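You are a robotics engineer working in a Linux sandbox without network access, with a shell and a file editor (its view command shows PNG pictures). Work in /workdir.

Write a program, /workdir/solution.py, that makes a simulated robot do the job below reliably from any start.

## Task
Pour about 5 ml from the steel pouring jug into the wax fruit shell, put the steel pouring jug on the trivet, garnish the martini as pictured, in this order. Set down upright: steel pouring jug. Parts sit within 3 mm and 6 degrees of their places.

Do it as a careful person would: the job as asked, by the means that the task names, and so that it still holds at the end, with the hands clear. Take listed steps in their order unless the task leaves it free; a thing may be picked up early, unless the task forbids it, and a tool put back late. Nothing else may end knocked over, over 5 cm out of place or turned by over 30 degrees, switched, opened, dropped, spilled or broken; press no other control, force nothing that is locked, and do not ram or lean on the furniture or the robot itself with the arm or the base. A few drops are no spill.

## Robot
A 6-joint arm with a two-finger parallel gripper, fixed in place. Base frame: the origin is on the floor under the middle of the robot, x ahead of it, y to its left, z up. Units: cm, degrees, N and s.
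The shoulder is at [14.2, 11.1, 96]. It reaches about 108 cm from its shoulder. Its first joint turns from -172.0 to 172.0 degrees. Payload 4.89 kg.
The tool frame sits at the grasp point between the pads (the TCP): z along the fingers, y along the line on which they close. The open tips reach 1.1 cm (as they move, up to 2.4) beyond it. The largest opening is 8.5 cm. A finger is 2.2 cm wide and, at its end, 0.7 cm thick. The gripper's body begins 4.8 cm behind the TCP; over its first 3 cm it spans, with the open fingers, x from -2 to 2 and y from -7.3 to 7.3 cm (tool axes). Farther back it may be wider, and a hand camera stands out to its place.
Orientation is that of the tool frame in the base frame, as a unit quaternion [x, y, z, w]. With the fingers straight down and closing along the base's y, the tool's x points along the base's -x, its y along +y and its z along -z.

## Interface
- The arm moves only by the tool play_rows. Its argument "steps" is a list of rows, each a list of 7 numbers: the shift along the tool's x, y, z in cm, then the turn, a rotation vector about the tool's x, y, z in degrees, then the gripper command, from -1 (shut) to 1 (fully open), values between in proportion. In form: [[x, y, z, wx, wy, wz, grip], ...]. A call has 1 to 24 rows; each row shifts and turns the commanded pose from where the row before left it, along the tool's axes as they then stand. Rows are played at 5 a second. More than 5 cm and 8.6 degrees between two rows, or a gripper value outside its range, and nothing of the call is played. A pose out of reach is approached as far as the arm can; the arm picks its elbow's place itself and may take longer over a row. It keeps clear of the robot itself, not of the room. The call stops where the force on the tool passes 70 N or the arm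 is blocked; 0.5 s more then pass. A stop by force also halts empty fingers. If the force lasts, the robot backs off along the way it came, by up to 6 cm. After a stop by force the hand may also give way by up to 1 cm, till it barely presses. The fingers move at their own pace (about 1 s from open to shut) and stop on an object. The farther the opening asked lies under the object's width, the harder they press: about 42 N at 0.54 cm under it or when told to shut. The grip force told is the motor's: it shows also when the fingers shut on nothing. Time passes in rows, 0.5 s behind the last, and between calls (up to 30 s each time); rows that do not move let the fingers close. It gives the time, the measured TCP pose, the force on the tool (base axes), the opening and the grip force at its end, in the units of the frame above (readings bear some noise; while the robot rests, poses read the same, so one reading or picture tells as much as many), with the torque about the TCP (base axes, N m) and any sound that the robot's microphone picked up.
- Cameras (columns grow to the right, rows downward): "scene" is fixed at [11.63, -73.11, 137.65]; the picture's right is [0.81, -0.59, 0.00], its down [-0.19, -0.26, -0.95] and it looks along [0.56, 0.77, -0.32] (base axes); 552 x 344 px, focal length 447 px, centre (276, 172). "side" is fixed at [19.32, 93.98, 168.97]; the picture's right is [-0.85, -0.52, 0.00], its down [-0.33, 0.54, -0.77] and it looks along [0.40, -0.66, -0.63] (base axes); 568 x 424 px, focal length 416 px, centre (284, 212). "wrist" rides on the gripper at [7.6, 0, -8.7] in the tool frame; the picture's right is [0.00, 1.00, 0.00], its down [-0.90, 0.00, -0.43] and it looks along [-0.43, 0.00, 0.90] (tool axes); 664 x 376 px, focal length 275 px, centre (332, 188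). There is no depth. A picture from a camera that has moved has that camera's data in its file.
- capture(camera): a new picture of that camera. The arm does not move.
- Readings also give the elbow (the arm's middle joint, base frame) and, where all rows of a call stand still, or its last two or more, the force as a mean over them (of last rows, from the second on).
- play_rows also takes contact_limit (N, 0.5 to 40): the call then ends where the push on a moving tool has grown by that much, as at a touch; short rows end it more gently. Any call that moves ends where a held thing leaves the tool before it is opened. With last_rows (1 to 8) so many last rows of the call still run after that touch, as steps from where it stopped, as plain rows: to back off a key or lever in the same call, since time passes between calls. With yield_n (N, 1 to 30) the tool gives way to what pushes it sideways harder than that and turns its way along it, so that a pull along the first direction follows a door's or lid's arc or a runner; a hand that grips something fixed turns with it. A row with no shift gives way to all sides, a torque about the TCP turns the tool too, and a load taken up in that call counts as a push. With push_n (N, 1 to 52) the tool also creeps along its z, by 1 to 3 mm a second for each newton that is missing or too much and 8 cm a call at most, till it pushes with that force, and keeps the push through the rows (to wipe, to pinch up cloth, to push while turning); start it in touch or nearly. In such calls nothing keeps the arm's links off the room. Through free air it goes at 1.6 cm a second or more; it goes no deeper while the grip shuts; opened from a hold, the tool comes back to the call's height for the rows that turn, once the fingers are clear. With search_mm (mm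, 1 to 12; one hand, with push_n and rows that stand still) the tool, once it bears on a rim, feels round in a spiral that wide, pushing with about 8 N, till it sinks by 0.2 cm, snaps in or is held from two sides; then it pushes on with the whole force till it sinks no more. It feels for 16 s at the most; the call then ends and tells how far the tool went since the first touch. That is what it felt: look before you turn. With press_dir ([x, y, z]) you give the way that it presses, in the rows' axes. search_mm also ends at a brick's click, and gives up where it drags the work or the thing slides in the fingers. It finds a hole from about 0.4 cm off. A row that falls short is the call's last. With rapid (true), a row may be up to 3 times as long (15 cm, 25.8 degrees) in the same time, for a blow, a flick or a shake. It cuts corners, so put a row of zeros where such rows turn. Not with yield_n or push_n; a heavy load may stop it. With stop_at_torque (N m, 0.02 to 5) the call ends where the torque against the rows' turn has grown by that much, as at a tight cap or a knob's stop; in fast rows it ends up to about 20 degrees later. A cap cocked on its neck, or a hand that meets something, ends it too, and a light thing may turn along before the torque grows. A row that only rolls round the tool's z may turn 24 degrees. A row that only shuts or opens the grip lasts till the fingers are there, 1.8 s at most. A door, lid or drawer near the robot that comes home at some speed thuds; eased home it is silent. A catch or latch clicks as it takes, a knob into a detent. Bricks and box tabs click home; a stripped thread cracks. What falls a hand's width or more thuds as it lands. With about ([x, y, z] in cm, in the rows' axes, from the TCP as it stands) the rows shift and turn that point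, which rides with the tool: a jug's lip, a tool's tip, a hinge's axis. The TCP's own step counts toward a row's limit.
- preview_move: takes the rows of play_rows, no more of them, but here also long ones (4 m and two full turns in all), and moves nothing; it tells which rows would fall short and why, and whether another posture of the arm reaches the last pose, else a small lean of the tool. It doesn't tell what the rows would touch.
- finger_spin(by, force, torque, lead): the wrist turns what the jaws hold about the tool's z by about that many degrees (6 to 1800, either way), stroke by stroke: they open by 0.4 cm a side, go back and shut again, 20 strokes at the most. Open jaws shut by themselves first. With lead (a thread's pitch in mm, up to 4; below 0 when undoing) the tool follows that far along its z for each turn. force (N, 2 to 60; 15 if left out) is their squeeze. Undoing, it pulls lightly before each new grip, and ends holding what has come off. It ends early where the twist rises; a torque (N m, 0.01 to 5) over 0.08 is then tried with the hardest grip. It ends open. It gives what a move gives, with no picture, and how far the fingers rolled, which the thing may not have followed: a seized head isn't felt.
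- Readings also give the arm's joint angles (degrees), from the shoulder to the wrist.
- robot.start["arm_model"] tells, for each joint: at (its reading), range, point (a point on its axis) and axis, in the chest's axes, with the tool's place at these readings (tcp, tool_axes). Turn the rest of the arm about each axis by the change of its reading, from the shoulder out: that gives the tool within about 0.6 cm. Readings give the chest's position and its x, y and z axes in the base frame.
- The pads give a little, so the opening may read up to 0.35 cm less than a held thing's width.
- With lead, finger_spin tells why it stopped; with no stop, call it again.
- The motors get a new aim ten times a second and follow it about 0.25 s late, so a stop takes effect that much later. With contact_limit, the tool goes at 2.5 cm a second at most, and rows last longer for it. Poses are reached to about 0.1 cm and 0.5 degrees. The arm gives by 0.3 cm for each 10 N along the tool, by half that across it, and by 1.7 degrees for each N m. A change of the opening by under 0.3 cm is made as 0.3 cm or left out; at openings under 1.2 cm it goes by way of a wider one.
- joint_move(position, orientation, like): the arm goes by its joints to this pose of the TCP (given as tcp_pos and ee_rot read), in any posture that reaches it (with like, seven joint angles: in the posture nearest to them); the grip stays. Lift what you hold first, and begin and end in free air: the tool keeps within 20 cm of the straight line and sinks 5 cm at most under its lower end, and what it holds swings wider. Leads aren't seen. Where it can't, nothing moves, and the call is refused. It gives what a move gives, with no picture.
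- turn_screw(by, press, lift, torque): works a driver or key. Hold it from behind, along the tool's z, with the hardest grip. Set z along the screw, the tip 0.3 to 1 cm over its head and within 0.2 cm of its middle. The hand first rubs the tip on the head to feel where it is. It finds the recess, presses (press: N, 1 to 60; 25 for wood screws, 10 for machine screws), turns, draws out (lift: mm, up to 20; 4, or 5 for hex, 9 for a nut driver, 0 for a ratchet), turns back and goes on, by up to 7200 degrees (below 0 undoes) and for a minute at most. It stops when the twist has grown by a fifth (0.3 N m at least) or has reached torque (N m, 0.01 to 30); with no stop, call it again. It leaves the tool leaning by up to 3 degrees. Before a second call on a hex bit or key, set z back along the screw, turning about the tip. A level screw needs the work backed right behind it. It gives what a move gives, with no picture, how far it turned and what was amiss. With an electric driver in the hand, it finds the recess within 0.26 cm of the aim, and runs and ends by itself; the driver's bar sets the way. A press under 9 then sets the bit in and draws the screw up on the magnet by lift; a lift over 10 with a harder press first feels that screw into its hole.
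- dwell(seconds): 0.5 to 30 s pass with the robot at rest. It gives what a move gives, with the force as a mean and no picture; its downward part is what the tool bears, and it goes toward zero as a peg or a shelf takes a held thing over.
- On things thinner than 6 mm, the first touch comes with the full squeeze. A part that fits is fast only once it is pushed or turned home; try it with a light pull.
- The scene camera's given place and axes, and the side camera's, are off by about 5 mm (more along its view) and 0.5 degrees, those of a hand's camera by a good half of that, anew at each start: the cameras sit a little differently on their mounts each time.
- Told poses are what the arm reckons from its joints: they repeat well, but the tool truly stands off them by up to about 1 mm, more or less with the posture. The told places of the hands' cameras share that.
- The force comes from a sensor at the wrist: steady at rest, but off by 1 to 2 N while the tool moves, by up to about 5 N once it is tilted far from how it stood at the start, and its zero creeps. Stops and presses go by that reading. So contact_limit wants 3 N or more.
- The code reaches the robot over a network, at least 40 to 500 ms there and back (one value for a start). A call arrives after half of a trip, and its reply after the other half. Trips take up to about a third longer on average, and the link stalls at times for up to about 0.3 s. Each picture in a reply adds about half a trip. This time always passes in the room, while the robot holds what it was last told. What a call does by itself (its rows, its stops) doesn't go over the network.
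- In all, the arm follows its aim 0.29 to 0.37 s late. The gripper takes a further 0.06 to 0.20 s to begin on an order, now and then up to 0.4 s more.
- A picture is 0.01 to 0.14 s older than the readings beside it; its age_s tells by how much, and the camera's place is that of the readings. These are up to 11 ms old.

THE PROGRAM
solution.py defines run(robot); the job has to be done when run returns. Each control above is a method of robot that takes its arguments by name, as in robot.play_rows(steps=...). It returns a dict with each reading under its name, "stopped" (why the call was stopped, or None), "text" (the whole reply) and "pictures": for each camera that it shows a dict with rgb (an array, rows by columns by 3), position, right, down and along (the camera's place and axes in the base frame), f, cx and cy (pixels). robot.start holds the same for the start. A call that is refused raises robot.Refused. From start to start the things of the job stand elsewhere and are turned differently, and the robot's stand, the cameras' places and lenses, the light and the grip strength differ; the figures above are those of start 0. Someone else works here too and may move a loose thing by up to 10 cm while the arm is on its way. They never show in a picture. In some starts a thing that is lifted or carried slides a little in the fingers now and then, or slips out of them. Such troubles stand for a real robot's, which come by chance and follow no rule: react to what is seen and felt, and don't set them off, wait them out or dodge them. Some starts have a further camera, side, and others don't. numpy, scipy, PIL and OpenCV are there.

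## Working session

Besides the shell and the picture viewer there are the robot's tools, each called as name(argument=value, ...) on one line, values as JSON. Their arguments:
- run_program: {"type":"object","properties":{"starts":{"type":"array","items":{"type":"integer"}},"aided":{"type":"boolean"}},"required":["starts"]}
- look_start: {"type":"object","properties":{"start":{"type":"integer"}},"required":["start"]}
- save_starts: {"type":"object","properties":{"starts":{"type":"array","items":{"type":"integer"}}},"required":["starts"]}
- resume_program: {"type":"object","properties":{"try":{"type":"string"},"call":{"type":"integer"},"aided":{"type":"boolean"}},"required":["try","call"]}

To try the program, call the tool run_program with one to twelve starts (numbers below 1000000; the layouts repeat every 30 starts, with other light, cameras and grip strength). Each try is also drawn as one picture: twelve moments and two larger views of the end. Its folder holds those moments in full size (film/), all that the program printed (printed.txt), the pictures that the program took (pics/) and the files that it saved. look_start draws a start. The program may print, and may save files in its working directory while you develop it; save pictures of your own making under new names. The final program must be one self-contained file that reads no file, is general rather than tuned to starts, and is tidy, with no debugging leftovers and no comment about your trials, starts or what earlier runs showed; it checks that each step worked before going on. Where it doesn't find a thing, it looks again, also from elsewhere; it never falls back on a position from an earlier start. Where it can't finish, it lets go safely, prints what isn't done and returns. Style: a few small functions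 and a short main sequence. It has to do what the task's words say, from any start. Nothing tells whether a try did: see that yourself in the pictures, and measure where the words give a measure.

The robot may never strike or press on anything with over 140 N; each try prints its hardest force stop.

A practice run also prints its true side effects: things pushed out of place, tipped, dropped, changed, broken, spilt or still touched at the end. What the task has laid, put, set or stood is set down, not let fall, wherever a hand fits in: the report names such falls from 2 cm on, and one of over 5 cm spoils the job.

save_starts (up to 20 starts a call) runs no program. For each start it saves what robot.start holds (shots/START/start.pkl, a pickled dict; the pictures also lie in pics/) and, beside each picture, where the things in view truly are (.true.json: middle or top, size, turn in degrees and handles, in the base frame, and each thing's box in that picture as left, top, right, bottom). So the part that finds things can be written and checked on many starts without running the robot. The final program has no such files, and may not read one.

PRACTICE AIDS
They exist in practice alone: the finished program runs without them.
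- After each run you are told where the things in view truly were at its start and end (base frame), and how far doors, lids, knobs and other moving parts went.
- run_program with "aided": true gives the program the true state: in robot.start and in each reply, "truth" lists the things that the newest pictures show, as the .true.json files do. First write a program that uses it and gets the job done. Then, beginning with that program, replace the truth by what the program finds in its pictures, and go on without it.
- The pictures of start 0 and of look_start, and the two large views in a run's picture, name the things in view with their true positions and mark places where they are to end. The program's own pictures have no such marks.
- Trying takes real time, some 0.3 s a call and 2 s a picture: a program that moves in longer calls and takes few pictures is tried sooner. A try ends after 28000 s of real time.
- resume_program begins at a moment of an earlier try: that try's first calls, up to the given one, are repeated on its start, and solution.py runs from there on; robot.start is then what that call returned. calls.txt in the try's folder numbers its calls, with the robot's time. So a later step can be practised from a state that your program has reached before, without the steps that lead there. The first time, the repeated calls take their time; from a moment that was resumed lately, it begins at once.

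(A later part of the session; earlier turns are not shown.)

```bash
cd /workdir && cat src/60*.py src/70*.py src/80*.py dev/spy.py
```

```text
# ---------------------------------------------------------------- picking and placing

PADS = shift(z=.5)
PACE = {jug: .7, shell: .5, martini: .7}
PECKS = np.vstack([[0, 0, 0], ring(.16, n=6), ring(.32, n=12), ring(.5, n=16)])


def back_off(thing):
    return shift(z=-max(4., 1.3 * thing.size))


def gap_for(width):
    return width + (1.2 if width > 2 else 1.7)


def access(thing, *without):
    """A measure of how freely the hand gets at a thing by a grip: below 0 if it doesn't."""
    hard, soft = Space(placed(thing)), Space(placed(thing, board, garnish_board, *without), 0)

    def room(T, width):
        poses = T, T @ back_off(thing), shift(z=3) @ T
        if any(hard.room(P, opening) < .08 for P, opening in [(T, width), *((P, gap_for(width)) for P in poses)]):
            return -1.
        return min(soft.room(P, gap_for(width)) for P in poses)
    return room


def plan(arm, thing, seat):
    """The grip on a thing and its turn in a seat that suit the hand best."""
    at_start, at_seat, options = access(thing), access(thing, seat.base), []
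    for cost, grip, width in thing.grips:
        A = thing.pose @ grip
        room = at_start(A, width)
        for yaw_cost, yaw in seat.yaws() if room > 0 else ():
            way = effort(arm.aim, A) + 1.5 * effort(A, seat.pose(yaw) @ grip)
            options.append((cost + yaw_cost + way + 6 * abs(A[2, 1]), room, grip, width, yaw))
    choice, least = None, np.inf
    for cost, room, grip, width, yaw in sorted(options, key=lambda option: option[0]):
        if cost < least:
            room = min(room, at_seat(seat.pose(yaw) @ grip, width), 1.5)
            if room > 0 and cost + 1.5 * (1.5 - room) < least:
                choice, least = (grip, width, yaw), cost + 1.5 * (1.5 - room)
    if choice is None:
        raise Trouble(f"no way to get hold of the {thing.name}")
    log("plan", thing.name, least, step_of(inv(FINGERS_DOWN) @ choice[0]), choice[1:])
    return choice


def pick(arm, thing, grip, width):
    arm.grip(gap_for(width))
    seen = refit(thing, views_on_arrival(arm, thing.pose @ grip @ back_off(thing)))
    if thing is not martini or tilt_of(seen) > 15:
        thing.pose = seen
    if not arm.move(thing.pose @ grip, .4, contact_limit=6):
        arm.move(arm.aim @ back_off(thing), .4)
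        raise Trouble(f"the hand met something on its way to the {thing.name}")
    landing = step_of(inv(thing.pose @ grip) @ arm.tool)
    arm.grip(width - .6)
    log("gripped", thing.name, landing, arm.opening, arm.reading["gripper_force"], arm.reading["force"])
    thing.mark_seated(False)
    arm.held, arm.hold, arm.origin = thing, inv(grip @ nudge(landing * [1, 0, 1, 0, 1, 0])), thing.pose
    if not -.6 < arm.opening - width < .5 or not arm.holds():
        let_go(arm)
        raise Trouble(f"the fingers missed the {thing.name}")
    if not arm.move(shift(z=thing.sunk + 2.5) @ arm.aim, .25):
        raise Trouble(f"the {thing.name} did not come up")
    log("lifted", arm.opening, arm.reading["gripper_force"], arm.reading["force"])
    arm.look()


def from_pads(view):
    """A view in the frame of the pads."""
    view = copy.copy(view)
    view.tool, view.floor = inv(PADS), -99.
    view.remount(view.mount)
    return view


def fit_hold(arm, views):
    """Correct the held thing's pose in the hand: it may have slid along the pads or turned between them."""
    looks, near = moved(inv(PADS) @ arm.hold, arm.held.held_looks or arm.held.looks), [from_pads(view) for view in views]
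    guesses = best([scan(looks, turn(Y, angle), near[-1:], lattice(1.5, .12, (X, Z)), 2) for angle in range(-40, 41, 3)], 3)
    stay, *slid = (refine(looks, T, near, arm.held.play, (7, 5, 4, 3, 2, 2)) for T in [np.eye(4), *(T for _, T in guesses)])
    support, T = best([(stay[0] + .12, stay[1]), *slid])[0]
    log("hold", arm.held.name, stay[0], step_of(stay[1]), *[best(slid)[0][0], step_of(T)] * (T is not stay[1]))
    if support > LEAST_SUPPORT:
        arm.hold = PADS @ T @ inv(PADS) @ arm.hold
        for view in views:
            view.hold = arm.hold


def let_go(arm):
    thing, arm.held = arm.held, None
    thing.pose = arm.tool @ arm.hold
    arm.grip(gap_for(arm.opening))
    arm.move(arm.aim @ back_off(thing), .4)


def lower(arm, T, pace=.02):
    """Creep down to a pose till something bears. Gives the height left."""
    arm.play(line(arm.aim, T, pace), contact_limit=4)
    return arm.tool[2, 3] - T[2, 3]


def feel_for_seat(arm, T, depth):
    """Lower the hand to a pose, trying round it while the held thing lands on the rim of its seat."""
    offsets, stops = list(PECKS), []
    while offsets and arm.holds():
        offset, above = offsets.pop(0), stops[-1][0] + depth + .3 if stops else depth + .8
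        if stops and not arm.move(shift(z=depth + .3) @ arm.aim, .25) or not arm.move(pose(offset + above * Z) @ T, .25):
            break
        stops.append((lower(arm, pose(offset - .4 * Z) @ T, min(.012 + .008 * depth, .025)) - .4, offset))
        log("lowered", arm.held.name, offset[:2], "left", stops[-1][0], (arm.tool - T)[:2, 3], arm.reading["force"], arm.reading["torque"])
        heights = sorted(height for height, _ in stops)
        rim = max([depth, *heights[-2:-1]])
        if stops[-1][0] < rim - .62 * depth or not depth:
            return
        if heights[0] < rim - .62 * depth:
            offsets.insert(0, stops.pop(np.argmin([height for height, _ in stops]))[1])
    raise Trouble(f"the {arm.held.name} does not go in")


def insert(arm, seat, yaw):
    """Carry the held thing to a seat and leave it there."""
    def tool(height):
        return seat.pose(yaw, height) @ inv(arm.hold)
    views = views_on_arrival(arm, tool(seat.depth + 2.5), PACE.get(arm.held, 1.))
    fit_hold(arm, views)
    if seat.depth:
        seat.base.pose = refit(seat.base, views, turning=False)
    feel_for_seat(arm, tool(0), seat.depth)
    arm.look()
    let_go(arm)


def put_back(arm):
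    """Set down what the hand holds where it was taken from."""
    if arm.holds():
        arm.travel(shift(z=arm.held.sunk + 2.5) @ arm.origin @ inv(arm.hold), PACE.get(arm.held, 1.))
        fit_hold(arm, [arm.look()])
        arm.move(shift(z=arm.held.sunk + 1) @ arm.origin @ inv(arm.hold), .25)
        lower(arm, shift(z=-.6) @ arm.origin @ inv(arm.hold))
    if arm.held:
        let_go(arm)


def is_seated(thing, views):
    seat = thing.seat
    thing.mark_seated(False)
    if np.linalg.norm(thing.centre() - apply(seat.pose(), thing.middle)) < 2:
        if seat.depth:
            seat.base.pose = refit(seat.base, views, turning=False)
        D = inv(seat.pose()) @ thing.pose
        miss, askew = np.linalg.norm(apply(D, thing.middle) - thing.middle), abs(wrap(bearing(D[:, 0]), seat.period))
        log("seated", thing.name, apply(D, thing.middle) - thing.middle, tilt_of(D), wrap(bearing(D[:, 0]), seat.period))
        thing.mark_seated(miss < .3 + .3 * (seat.depth or 3) and tilt_of(D) < 9 and (seat.askew < 1 or askew < 3.5))
    return thing.seated


def assemble(arm, thing):
    """Bring a thing to its seat and see that it sits there."""
    if not thing.seat.base.sure:
        locate(arm, thing.seat.base)
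    for tries_left in range(3, -1, -1):
        if is_seated(thing, locate(arm, thing)):
            return
        if tries_left:
            grip, width, yaw = plan(arm, thing, thing.seat)
            pick(arm, thing, grip, width)
            insert(arm, thing.seat, yaw)
    raise Trouble(f"the {thing.name} does not sit right")


def stand_up(arm, thing):
    """Stand a fallen thing on the freest part of the table, where it is easy to take again."""
    if tilt_of(thing.pose) > 15 and locate(arm, thing) and tilt_of(thing.pose) > 15:
        others = Space(placed(thing), 0)
        places = [(others.gap(np.r_[apply(trivet.pose, place + 3 * Z), 0][None]), place) for place in block((-27, -22), range(0, 40, 4), [0])]
        seat = Seat(trivet, pose(best(places)[0][1]), 0)
        grip, width, yaw = plan(arm, thing, seat)
        pick(arm, thing, grip, width)
        insert(arm, seat, yaw)


# ---------------------------------------------------------------- pouring

LEVELS = np.arange(.35, 2.05, .02)
RADII = np.interp(LEVELS, (.35, .6, .9, 1.1, 1.5, 1.8, 2.05), (.4, .8, 1.08, 1.18, 1.3, 1.36, 1.41))
VOLUMES = np.cumsum(np.pi * RADII ** 2 * .02)
ENOUGH, READY_TILT, FIRST_TILT, LAST_TILT = 4.5, 68., 78.5, 92.


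def fit_hold(arm, view, looks, slack, reaches=(7, 5, 3, 2, 2)):
    support, T = refine(moved(inv(PADS) @ arm.hold, looks), view.tool @ PADS, [view], slack, reaches)
    log("hold", support, step_of(inv(view.tool @ PADS) @ T))
    arm.hold = inv(view.tool) @ T @ inv(PADS) @ arm.hold


def wall_colours(view):
    """How yellow the shell's inner wall is, level by level, where the view shows it."""
    view = view.behind(view.tool @ view.hold, jug.looks[0][1])
    support, T = refine(shell.looks, shell.pose, [view], [.1, .1, .02, 0, 0, 0])
    if support < LEAST_SUPPORT * .7:
        raise Trouble(f"the {shell.name} is not where it was")
    wall, eye = np.array([ring(r, z) for r, z in zip(RADII, LEVELS)]), apply(inv(T), view.camera[:3, 3])
    mouth = wall + (eye - wall) * ((2.1 - wall[..., 2:]) / (eye[2] - wall[..., 2:]))
    uv = view.project(apply(T, wall))
    shown = (np.linalg.norm(mouth[..., :2], axis=-1) < 1.25) & (sample(view.free, uv) > .9)
    return np.where(shown, sample(view.shade("yellow", 1.2), uv), np.nan)


class Gauge:
    """Tells the wax in the shell (ml) by the level up to which its wall has turned yellow."""
    empty = None

    def read(self, view):
        colours = wall_colours(view)
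        self.empty = np.nanmedian(colours) if self.empty is None else self.empty
        votes = np.cumsum(np.nansum(np.tanh((colours - self.empty - .12) / .06), axis=1))
        return VOLUMES[votes.argmax()] if votes.max() > 10 else 0.


def over_shell(heading, side, tilt, above=0.):
    """The jug's pose with its lip over the shell, rolled so that the camera sees past it."""
    height = max(3.1, .8 + LIP[2] * np.cos(np.radians(tilt)) - .45 * np.sin(np.radians(tilt))) + above
    lip = shift(-.25 + (above > 0) * min(4, .7 * (height - 3.1)), side * .75, height)
    return pose(shell.pose[:3, 3]) @ turn(Z, heading) @ lip @ turn(Y, tilt) @ turn(Z, side * 18) @ pose(-LIP)


def plan_pour():
    """The grip on the jug's rim, the side it is on and the heading to pour in."""
    obstacles, reach, options = space(jug), access(jug), []
    for (_, grip, width), side in zip(jug.grips, (1, -1)):
        load = carried(inv(grip), skin(jug.solids))
        for heading in ALL_ROUND if reach(jug.pose @ grip, width) > .3 else ():
            stages = (0, 2.5), (35, 2.5), (READY_TILT, 2.5), (FIRST_TILT - 3,), (86,)
            if all(obstacles.room(over_shell(heading, side, *stage) @ grip, width, load) > .3 for stage in stages):
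                options.append((-abs(wrap(heading - bearing(shell.centre() - jug.centre()))), grip, width, side, heading))
    if not options:
        raise Trouble("no room to pour")
    return best(options)[0][1:]


def dribble(arm, tool, gauge):
    """Tip the jug in short nods, a little farther each time, till the shell holds enough."""
    tilt, poured = FIRST_TILT, gauge.read(arm.look())
    while poured < ENOUGH or gauge.read(arm.look()) < ENOUGH - .2:
        if tilt > LAST_TILT or not arm.play([tool(tilt - less) for less in [1.5] + [0] * 5 + [1.5] + [3] * 5]):
            raise Trouble("the pour was cut short")
        before, poured = poured, gauge.read(arm.look())
        log("nod", tilt, poured)
        tilt += .4 if poured == 0 else .1 * (poured - before) + .2 * (poured - before < .4)


def pour(arm, gauge):
    for thing in trivet, shell, jug:
        locate(arm, thing)
    grip, width, side, heading = plan_pour()
    pick(arm, jug, grip, width)
    fit_hold(arm, arm.look(), [jug.looks[0], ("yellow", [ring(4.95, .9)])], [.15, .05, .1, 1, 1.5, 2], (14, 10, 7, 5, 3, 2, 2))

    def tool(tilt, above=0.):
        return over_shell(heading, side, tilt, above) @ inv(arm.hold)

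    def swing(start, end):
        return arm.play([tool(start + (end - start) * share, 2.5) for share in np.sin(np.linspace(0, np.pi / 2, 24)[1:]) ** 2])
    arm.travel(tool(0, 2.5), PACE[jug])
    try:
        swing(0, READY_TILT)
        view = arm.look()
        fit_hold(arm, view, jug.looks[:1], [.03, .02, .03, .3, .3, .3])
        wall_colours(view)
        arm.move(tool(FIRST_TILT - 3), .3)
        dribble(arm, tool, gauge)
    finally:
        arm.move(tool(READY_TILT, 2.5), .3)
        swing(READY_TILT, 0)


def park_jug(arm):
    if arm.held is not jug:
        return assemble(arm, ON_TRIVET)
    fit_hold(arm, arm.look(), [jug.looks[0], ("yellow", [ring(4.95, .9)])], [.15, .05, .1, 1, 1.5, 2])
    reach, grip = access(jug, trivet), inv(arm.hold)
    options = [(min(reach(ON_TRIVET.pose(yaw) @ grip, .6), 1.5) - effort(arm.aim, ON_TRIVET.pose(yaw) @ grip), yaw) for yaw in ALL_ROUND]
    T = ON_TRIVET.pose(best(options)[0][1]) @ grip
    arm.travel(shift(z=3) @ T, PACE[jug])
    arm.move(shift(z=.8) @ T, .25)
    log("jug down", lower(arm, shift(z=-.6) @ T))
    let_go(arm)
    locate(arm, jug)


# ---------------------------------------------------------------- the job

def attempt(arm, step, *arguments):
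    """Do a step, beginning it anew after trouble. Tells whether it was done."""
    for _ in range(3):
        try:
            step(arm, *arguments)
            return True
        except Trouble as trouble:
            print(trouble)
            put_back(arm)
    return False


def run(robot):
    arm = Arm(robot)
    attempt(arm, survey)
    attempt(arm, pour, Gauge())
    attempt(arm, park_jug)
    for thing in shot, swirl:
        attempt(arm, stand_up, thing)
    for seat in GARNISH:
        attempt(arm, assemble, seat)
    arm.travel(shift(45, 20, 125) @ FINGERS_DOWN)


import pickle,time,traceback,builtins
np.set_printoptions(precision=2,suppress=True,linewidth=250)
SPY=None
def log(*a):
    f=lambda x: '%.2f'%x if isinstance(x,(float,np.floating)) else str(np.round(np.array(x,float),2)) if isinstance(x,(list,tuple)) else str(x)
    builtins.print('%4.0f v%d c%d'%(SPY.t,SPY.n,SPY.calls),*map(f,a),file=open('log.txt','a'))
def print(*a,**k):
    log('PRINT',*a); builtins.print('[%.0f]'%SPY.t,*a,**k)
class Spy:
    def __init__(s,robot):
        s.t=0; s.r=robot; s.start=robot.start; s.Refused=robot.Refused; s.truth={}; s.last=robot.start; s.note(robot.start); s.n=0; s.calls=0; s.arm=None
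    def note(s,rep):
        s.t=rep.get('time_s',s.t+.4)
        for t in rep.get('truth',[]): s.truth[t['name']]=t
    def capture(s,camera):
        rep=s.r.capture(camera=camera); s.note(rep); s.n+=1; s.calls+=1; arm=s.arm
        tag='/'.join(f.name for f in traceback.extract_stack()[:-2] if f.name in globals() and f.name not in('run','_run','attempt','views_from'))
        extra=dict(mount=arm.mount,offset=arm.picture_offset,held=arm.held and arm.held.name,hold=arm.hold,poses={t.name:t.pose for t in THINGS})
        pickle.dump(dict(rep,t=s.t,tag=tag,last={k:v for k,v in s.last.items() if k not in('pictures','truth')},all=s.truth,**extra),open(f'v{s.n:03d}.pkl','wb'))
        return rep
    def __getattr__(s,name):
        def call(**kw):
            s.last=getattr(s.r,name)(**kw); s.note(s.last); s.calls+=1
            if s.last.get('stopped') and not 'contact_limit' in kw or 'sound' in s.last: log('STOP',s.last.get('stopped'),s.last.get('sound'),s.last.get('opening'),s.last.get('gripper_force'))
            return s.last
        return call
_Arm=Arm
class Arm(_Arm):
    def __init__(s,robot):
        global SPY
        SPY=Spy(robot); SPY.arm=s; _Arm.__init__(s,SPY)
```

```bash
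cd /workdir && cat dev/mock2.py dev/util.py dev/lg.py dev/h2.py dev/h3.py dev/h1.py
```

```text
import sys,os,time,glob,traceback
sys.path.insert(0,'/workdir/dev')
from mock import *
def one(k,verbose=False):
    G={}
    for f in sorted(glob.glob('/workdir/src/[1-8]*.py')): exec(compile(open(f).read(),f,'exec'),G)
    g=type('g',(),{k:staticmethod(v) if callable(v) else v for k,v in G.items() if not k.startswith('__')})
    m=Mock(k,G); T={t['name']:t for t in m.start['truth']}; true={}
    for th in g.THINGS:
        t=T.get(th.name)
        if t and 'centre' in t and 'size' in t and th not in(g.leaflet,g.trivet,g.garnish_board):
            P=g.pose(t['centre'])@g.turn(g.Z,t['yaw'])@g.turn(g.Y,t['tilt'])@g.shift(z=-t['size'][2]/2)
            if th is g.jug: P=P@g.shift(2.15)
            if th is g.lime: P=P@g.turn(g.Z,90)
            if th is g.martini and t['tilt']>10: P=g.shift(z=.05+90-g.apply(P,np.vstack(th.pieces()))[:,2].min())@P
            true[th]=pickle.load(open('/workdir/dev/lying.pkl','rb')).get(k,{}).get(th.name,P)
    c=T['trivet'].get('top') or T['trivet']['centre']
    true[g.trivet]=g.shift(c[0],c[1],90); true[g.leaflet]=g.shift(c[0]-3,c[1]+63,90); true[g.garnish_board]=true[g.sign]@g.shift(-6.5,8.5,-.4)
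    true.setdefault(g.straw,true[g.sign]@g.shift(1.9,17,-.2))
    out=[]; 
    G['log']=lambda *a: (verbose and print(round(m.t),*a), a[0]=='plan' and out.append('%s:%.1f'%(a[1].split()[-1][:4] if 'candle' not in a[1] else a[1][:4],a[2])))
    G['print']=lambda *a: (lambda x: x in out or out.append(x))('!'+' '.join(map(str,a)).replace('no way to get hold of the','HOLD'))
    G['sweep']=lambda th,v,p,count=5:[(.8,true[th])]
    G['fit']=lambda th,v,reach=1:(.8,true[th])
    G['refit']=lambda th,v:None
    G['fit_hold']=lambda *a,**k:None; G['check_hold']=lambda *a,**k:None; G['wall_colours']=lambda *a:None; G['mount_by_pads']=lambda v:g.MOUNT
    def read(s,*a): s.n=getattr(s,'n',0)+1; return s.n*.8
    G['Gauge'].read=read
    def lower(arm,P,*a,**k): arm.move(g.shift(z=.4)@P); return .4
    G['lower']=lower
    lg=G['let_go']
    def let_go(arm):
        th=arm.held; true[th]=arm.tool@arm.hold; m.w=0; lg(arm)
    G['let_go']=let_go
    pk=G['pick']; m.w=0
    def pick(arm,th,grip,width,*a): m.w=width; pk(arm,th,grip,width,*a)
    G['pick']=pick
    rep=m.rep
    def rep2(stopped=None): m.o=max(m.o,m.w); return rep(stopped)
    m.rep=rep2
    pl=G['plan']; seen=set()
    def plan(arm,seat):
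        try: return pl(arm,seat)
        except G['Trouble']:
            th=seat.thing
            if th.name not in seen and os.environ.get('WHY'):
                seen.add(th.name); R=[]
                for c,Gp,w in th.grips:
                    A=th.pose@Gp
                    if abs(A[2,1])>.3: continue
                    r=[(g.Space(g.placed(th)).room(P,o),i,P,o) for i,(P,o) in enumerate([(A,w),(A,w+1.6),(A@g.back_off(th),w+1.6),(g.shift(z=3)@A,w+1.6)])]
                    R.append((min(r,key=lambda x:x[0]),Gp,w))
                (r,i,P,o),Gp,w=max(R,key=lambda x:x[0][0])
                who=min([(g.Space([(t.pose,t.solids)],0).room(P,o),t.name) for t in g.THINGS if t is not th and t.pose is not None]+[(g.Space([]).room(P,o),'table')])
                out.append('\n   WHY %s best %.2f stage %d %s seat %.2f tilt %d'%(th.name,r,i,who[1],max(g.access(th,seat.base)(seat.pose(y)@Gp,w) for _,y in seat.yaws()),g.tilt_of(Gp@g.FINGERS_DOWN)))
            raise
    G['plan']=plan
    rt=G['route']
    def route(A,B,o,load,ob,pace):
        r=rt(A,B,o,load,ob,pace)
        if r is None and verbose:
            print('NOROUTE',[f.name for f in traceback.extract_stack()[5:-1]],A[:3,3],g.joints(A),ob.room(A,o,load),B[:3,3],g.joints(B),ob.room(B,o,load)); raise SystemExit
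        return r
    G['route']=route
    t0=time.time()
    try: G['run'](m)
    except Exception: out.append(traceback.format_exc()[-600:])
    return 'start %d t %d pics %d cpu %d '%(k,m.t,m.pics,time.time()-t0)+' '.join(out)
if __name__=='__main__':
    np.set_printoptions(precision=2,suppress=True,linewidth=200)
    ks=[int(a) for a in sys.argv[1:] if a!='-v'] or range(30)
    if '-v' in sys.argv: print(one(ks[0],True))
    else:
        import multiprocessing as mp
        with mp.Pool(2) as p:
            for r in p.imap(one,ks): print(r,flush=True)
import sys,pickle,glob,time,json,os
sys.path.insert(0,'/workdir/dev')
from mont import montage
from scipy.spatial.distance import cdist
for _f in sorted(glob.glob('/workdir/src/[1-8]*.py')): exec(open(_f).read())
np.set_printoptions(precision=3,suppress=True,linewidth=200)
def loadv(d,tag=None):
    V=[]
    for f in sorted(glob.glob(f'/workdir/runs/{d}/v*.pkl')):
        r=pickle.load(open(f,'rb')); c=r['pictures']['wrist']
        if tag and r['tag']!=tag: continue
        R=np.array([c['right'],c['down'],c['along']]).T; u,_,vt=np.linalg.svd(R)
        V.append(dict(C=pose(c['position'],u@vt),rgb=c['rgb'],r=r,tag=r['tag'],truth=r.get('all')))
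    return V
def prj(C,P):
    q=apply(inv(C),P); return q[...,:2]/q[...,2:]*275+[331.5,187.5]
def ortho(v,T,xr,yr,k,D=np.eye(4)):
    x,y=np.meshgrid(np.arange(*xr,1/k),np.arange(yr[1],yr[0],-1/k))
    u=prj(v['C']@D,apply(T,np.dstack([x,y,0*x]))).astype(np.float32)
    return cv2.remap(v['rgb'][...,::-1].copy(),u[...,0],u[...,1],cv2.INTER_CUBIC)
def grid(im,xr,yr,k,s=1):
    im=im.copy()
    for x in np.arange(np.ceil(xr[0]),xr[1],s):
        for y in np.arange(np.ceil(yr[0]),yr[1],s):
            cv2.circle(im,(int(round((x-xr[0])*k)),int(round((yr[1]-y)*k))),2 if x%5==0 and y%5==0 else 1,(0,0,255) if x==0 or y==0 else (0,255,0),-1)
    return im
def views_of(d,tag=None,mount=None):
    out=[]
    for v in loadv(d,tag):
        r=v['r']; L=r.get('last') or dict(tcp_pos=(v['C']@inv(MOUNT))[:3,3],opening=8.5); w=View(r['pictures']['wrist'],pose(L['tcp_pos'],told_tool(r['pictures']['wrist'])[:3,:3]),L['opening'],MOUNT if mount is None else mount); w.rgb=v['rgb']; w.truth=v['truth'] or {t['name']:t for t in r.get('truth',[])}; w.tag=v['tag']; out.append(w)
    return out
def vortho(v,T,xr,yr,k):
    x,y=np.meshgrid(np.arange(*xr,1/k),np.arange(yr[1],yr[0],-1/k))
    u=v.project(apply(T,np.dstack([x,y,0*x]))).astype(np.float32)
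    return cv2.remap(v.rgb[...,::-1].copy(),u[...,0],u[...,1],cv2.INTER_CUBIC)
def overlay(v,T,looks,size=400,pad=1.25,dots=True):
    P=np.vstack([p for _,ps in looks for p in ps]); u=v.project(apply(T,P)); c=(u.max(0)+u.min(0))/2; k=size/max((u.max(0)-u.min(0)).max()*pad,40)
    M=np.array([[-k,0,size/2+k*c[0]],[0,-k,size/2+k*c[1]]])
    im=cv2.warpAffine(v.rgb[...,::-1].copy(),M,(size,size),flags=cv2.INTER_CUBIC)
    im=(255*(im/255)**.8).astype(np.uint8)
    if dots:
      for _,sh,p,n,uv in edges(v,T,looks):
        o,cl=edge_offsets(v,sh,n,uv,2)
        for a,b,g in zip(uv,o,cl):
            cv2.circle(im,tuple((16*(M[:,:2]@a+M[:,2])).round().astype(int)),20,(0,255,0) if g>.4 and abs(b)<1 else (0,0,255),-1,cv2.LINE_AA,4)
    return im
def report(looks,T,V):
    for sh,ps in looks:
        A=[];b=[];w=[]
        for v in V:
            for _,s,p,n,uv in edges(v,T,[(sh,ps)]):
                o,cl=edge_offsets(v,s,n,uv,2.5); J=np.einsum('nk,nkj->nj',n,motion(lambda D:v.project(apply(T@D,p)))[...,:3])
                z=apply(inv(v.camera),apply(T,p))[:,2]
                A.append(np.c_[J,275/z]);b.append(o);w.append(cl)
        if not A: continue
        A,b,w=map(np.concatenate,(A,b,w)); x=np.zeros(4)
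        for s in (2,1,.7,.5,.5):
            W=w/(1+((b-A@x)/s)**2)**2; x=np.linalg.solve(A.T*W@A+np.eye(4),A.T@(W*b))
        print('   ',sh,'at',ps[0].mean(0).round(2),'shift',x[:3],'grow %.3f'%x[3],'support %.2f'%np.mean(w*(abs(b-A@x)<1)),'rms %.2f'%np.sqrt(np.sum(W*(b-A@x)**2)/W.sum()))
def rounded(a,b,r,z,c=(0,0)):
    p=ring(r,z,n=24); return p+np.sign(p*[1,1,0]+[1e-6,1e-6,0])*[a-r,b-r,0]+[*c,0]
def fitmodel(make,par,sets,slack,reaches=(6,5,4,3,3,2,2,2),pr=.3,fixed=()):
    """make(**par)->looks; sets: list of [T,views]; optimises par and poses (pieces keep vertex identity)"""
    names=[k for k in par if k not in fixed]; par=dict(par); p0=dict(par); T0=[s[0] for s in sets]
    for reach in reaches:
        L=make(**par); Ld=[make(**{**par,k:par[k]+.01}) for k in names]
        A=[];b=[];w=[]; n=len(names)+6*len(sets)
        for si,(T,V) in enumerate(sets):
            for v in V:
                for li,(sh,ps) in enumerate(L):
                    E=[e for e in edges(v,T,L) if e[0]==li]
                    if not E: continue
                    p,nr,uv=E[0][2:]
                    allp=np.vstack(ps); D=cdist(p,allp); idx=np.argsort(D,1)[:,:2]; wd=1/(np.take_along_axis(D,idx,1)+1e-6); wd/=wd.sum(1,keepdims=True)
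                    J=np.zeros((len(p),n))
                    for j,l2 in enumerate(Ld):
                        dp=((np.vstack(l2[li][1])-allp)[idx]*wd[...,None]).sum(1)
                        J[:,j]=np.sum(nr*(v.project(apply(T,p+dp))-uv),1)*100
                    J[:,len(names)+6*si:len(names)+6*si+6]=np.einsum('nk,nkj->nj',nr,motion(lambda D:v.project(apply(T@D,p))))
                    o,cl=edge_offsets(v,sh,nr,uv,reach); A.append(J);b.append(o);w.append(cl)
        A,b,w=map(np.concatenate,(A,b,w)); sl=[slack]*len(sets) if np.ndim(slack)==1 else slack
        prior=1/np.maximum(np.r_[[pr]*len(names),np.ravel(sl)],1e-4)**2
        sofar=np.r_[[par[k]-p0[k] for k in names],np.ravel([step_of(inv(a)@s[0]) for a,s in zip(T0,sets)])]; x=np.zeros(n)
        for s in reach*np.array([.8,.6,.4,.3,.3]):
            W=w/(1+((b-A@x)/s)**2)**2; x=np.linalg.solve(A.T*W@A+np.diag(prior),A.T@(W*b)-prior*sofar)
        for j,k in enumerate(names): par[k]+=x[j]
        for si,s in enumerate(sets): s[0]=s[0]@nudge(x[len(names)+6*si:][:6])
    print({k:round(float(v),3) for k,v in par.items()},'support %.2f'%np.mean(w*(abs(b-A@x)<1)))
    for a,s in zip(T0,sets): print('   ',step_of(inv(a)@s[0]))
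    return par
def BOARD_(bx=-6,by=1,br=3.9,sx=6,sy=3,sr=1.93,hx=.9,hy=-4.1,hr=.25,lx=7.6,ly=-4.2,ll=2.63,lw=.21):
    return [('±brown',[rounded(12,7,1.5,1.8)]),('dark',[ring(br,1.8,(bx,by))]),('dark',[ring(sr,1.8,(sx,sy))]),('dark',[ring(hr,1.8,(hx,hy))]),('dark',[block((lx-ll,lx+ll),(ly-lw,ly+lw),[1.8])])]


def load(d,i):
    r=pickle.load(open(f'/workdir/runs/{d}/v{i:03d}.pkl','rb')); p=r['pictures']['wrist']
    v=View(p,r['offset']@told_tool(p),r['last'].get('opening',8.5),r['mount']); v.rgb=p['rgb']; v.r=r; v.tag=r['tag']; v.i=i; v.truth=r['all']; return v
def loadall(d,pre=''):
    out=[]
    for f in sorted(glob.glob(f'/workdir/runs/{d}/v*.pkl')):
        r=pickle.load(open(f,'rb'))
        if 'wrist' in r['pictures'] and r['tag'].startswith(pre): out.append(load(d,int(f[-7:-4])))
    return out
log=lambda *a:None
BYNAME={t.name:t for t in THINGS}
def restore(v):
    for t in THINGS: t.pose=v.r['poses'][t.name]
_load=load
def load(d,i):
    v=_load(d,i); v.held=BYNAME.get(v.r['held']); v.hold=v.r['hold']; return v
def truepose(v,th):
    t=v.truth[th.name]; P=pose(t['centre'])@turn(Z,t['yaw'])@shift(z=-t['size'][2]/2)
    return P@shift(2.15) if th is jug else P@turn(Z,90) if th is lime else P
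def draw(v,items,k=1,crop=None):
    im=cv2.resize((255*(v.rgb[...,::-1]/255)**.8).astype(np.uint8),None,fx=k,fy=k,interpolation=cv2.INTER_CUBIC)
    for T,looks,col in items:
        for _,sh,p,n,uv in edges(v,T,looks,4):
            for a in uv: cv2.circle(im,tuple((16*((a+.5)*k-.5)).round().astype(int)),14,col,-1,cv2.LINE_AA,4)
    if crop is not None: im=im[int(crop[1]*k):int(crop[3]*k),int(crop[0]*k):int(crop[2]*k)].copy()
    cv2.putText(im,str(v.i),(5,18),0,.6,(0,0,255),2); return im
import sys,re
d=sys.argv[1]; t0,t1=(int(a) for a in sys.argv[2:4]); skip=sys.argv[4].split(',') if len(sys.argv)>4 else []
N={'steel pouring jug':'jug','wax fruit shell':'shell','martini candle':'martini','shot glass candle':'shot','wax cream swirl':'swirl','wax jasmine blossom':'blossom','name sign':'sign','wax lime slice':'lime','striped wax straw':'straw','serving board':'board'}
pk=[]
def flush():
    global pk
    if pk: print('     pecks',' '.join(pk)); pk=[]
for l in open(f'/workdir/runs/{d}/log.txt'):
    w=l.split()
    if not t0<=int(w[0])<=t1 or w[3] in skip: continue
    for a,b in N.items(): l=l.replace(a,b)
    l=re.sub(r' stopped in row.*| row \d+:.*','',l.strip()) if w[3]=='lowered' else l.strip()
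    l=re.sub(r' +',' ',l).replace('[ ','[').replace(' ]',']').replace('0.','.').replace('1.0 ','1 ') if 0 else re.sub(r'(?<![0-9])0\.(?=[0-9])','.',re.sub(r' +',' ',l).replace('[ ','[').replace(' ]',']'))
    if w[3]=='lowered' and '[0. 0.] left' not in l: pk.append(l.split('left ')[1].split()[0]); continue
    flush(); print(l[:170])
flush()
exec(open('dev/util.py').read())
np.set_printoptions(precision=2,suppress=True)
d=sys.argv[1]; i0,i1=int(sys.argv[2]),int(sys.argv[3])
for name in sys.argv[4:]:
  th=[t for t in THINGS if name in t.name][0]; last=None
  for i in range(i0,i1+1):
    r=pickle.load(open(f'runs/{d}/v{i:03d}.pkl','rb')); p=r['pictures']['wrist']; tool=r['offset']@told_tool(p)
    t={x['name']:x for x in r.get('truth',[])}.get(th.name) or r['all'].get(th.name); fresh=th.name in [x['name'] for x in r.get('truth',[])]
    held=r['held']==th.name; P=tool@r['hold'] if held else r['poses'][th.name]
    if P is None or t is None or not fresh: continue
    c=apply(P,[-2.15*(th is jug),0,t['size'][2]/2]); s='%s true %s yaw %d tilt %d | err %s tilt %.1f yaw %.1f'%('H' if held else ' ',t['centre'],t['yaw'],t['tilt'],c-t['centre'],tilt_of(P),wrap(bearing(P[:,0])-t['yaw']))
    if s!=last: print(i,name,s)
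    last=s
exec(open('dev/util.py').read())
for d in sys.argv[1:]:
    cur=None; print('\n'+d,end='')
    for f in sorted(glob.glob(f'runs/{d}/v*.pkl')):
        r=pickle.load(open(f,'rb')); th=BYNAME.get(r['held'])
        if th is None: cur=None; continue
        t={x['name']:x for x in r.get('truth',[])}.get(th.name)
        if not t: continue
        tool=r['offset']@told_tool(r['pictures']['wrist']); P=tool@r['hold']
        e=apply(inv(tool),t['centre']); 
        if th is jug: e=e
        if cur is None: cur=e; print(' |',f[-7:-4],th.name.split()[-2][:4],end=''); last=e
        if np.linalg.norm(e-last)>.17: print(' [%s %s tilt %d/%.0f]'%(f[-7:-4],(e-cur).round(1),t['tilt'],tilt_of(P)),end=''); last=e
exec(open('dev/util.py').read())
d=sys.argv[1]; ims=[]
for i in map(int,sys.argv[2].split(',')):
    v=load(d,i); n=load(d,i+1); items=[]
    if v.held: items.append((v.tool@v.hold,looks_from(v.held,v.tool@v.hold,v),(0,255,255)))
    seat=[s for s in GARNISH if s.thing is v.held]
    for b in ([seat[0].base] if seat else [BYNAME[x] for x in BYNAME if len(sys.argv)>5 and sys.argv[5] in x]): items.append((n.r['poses'][b.name] if n.r['poses'][b.name] is not None else v.r['poses'][b.name],b.looks,(0,255,0)))
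    ims.append(draw(v,items,float(sys.argv[4])))
montage(ims,int(sys.argv[3]),'dev/m.png',1)
```

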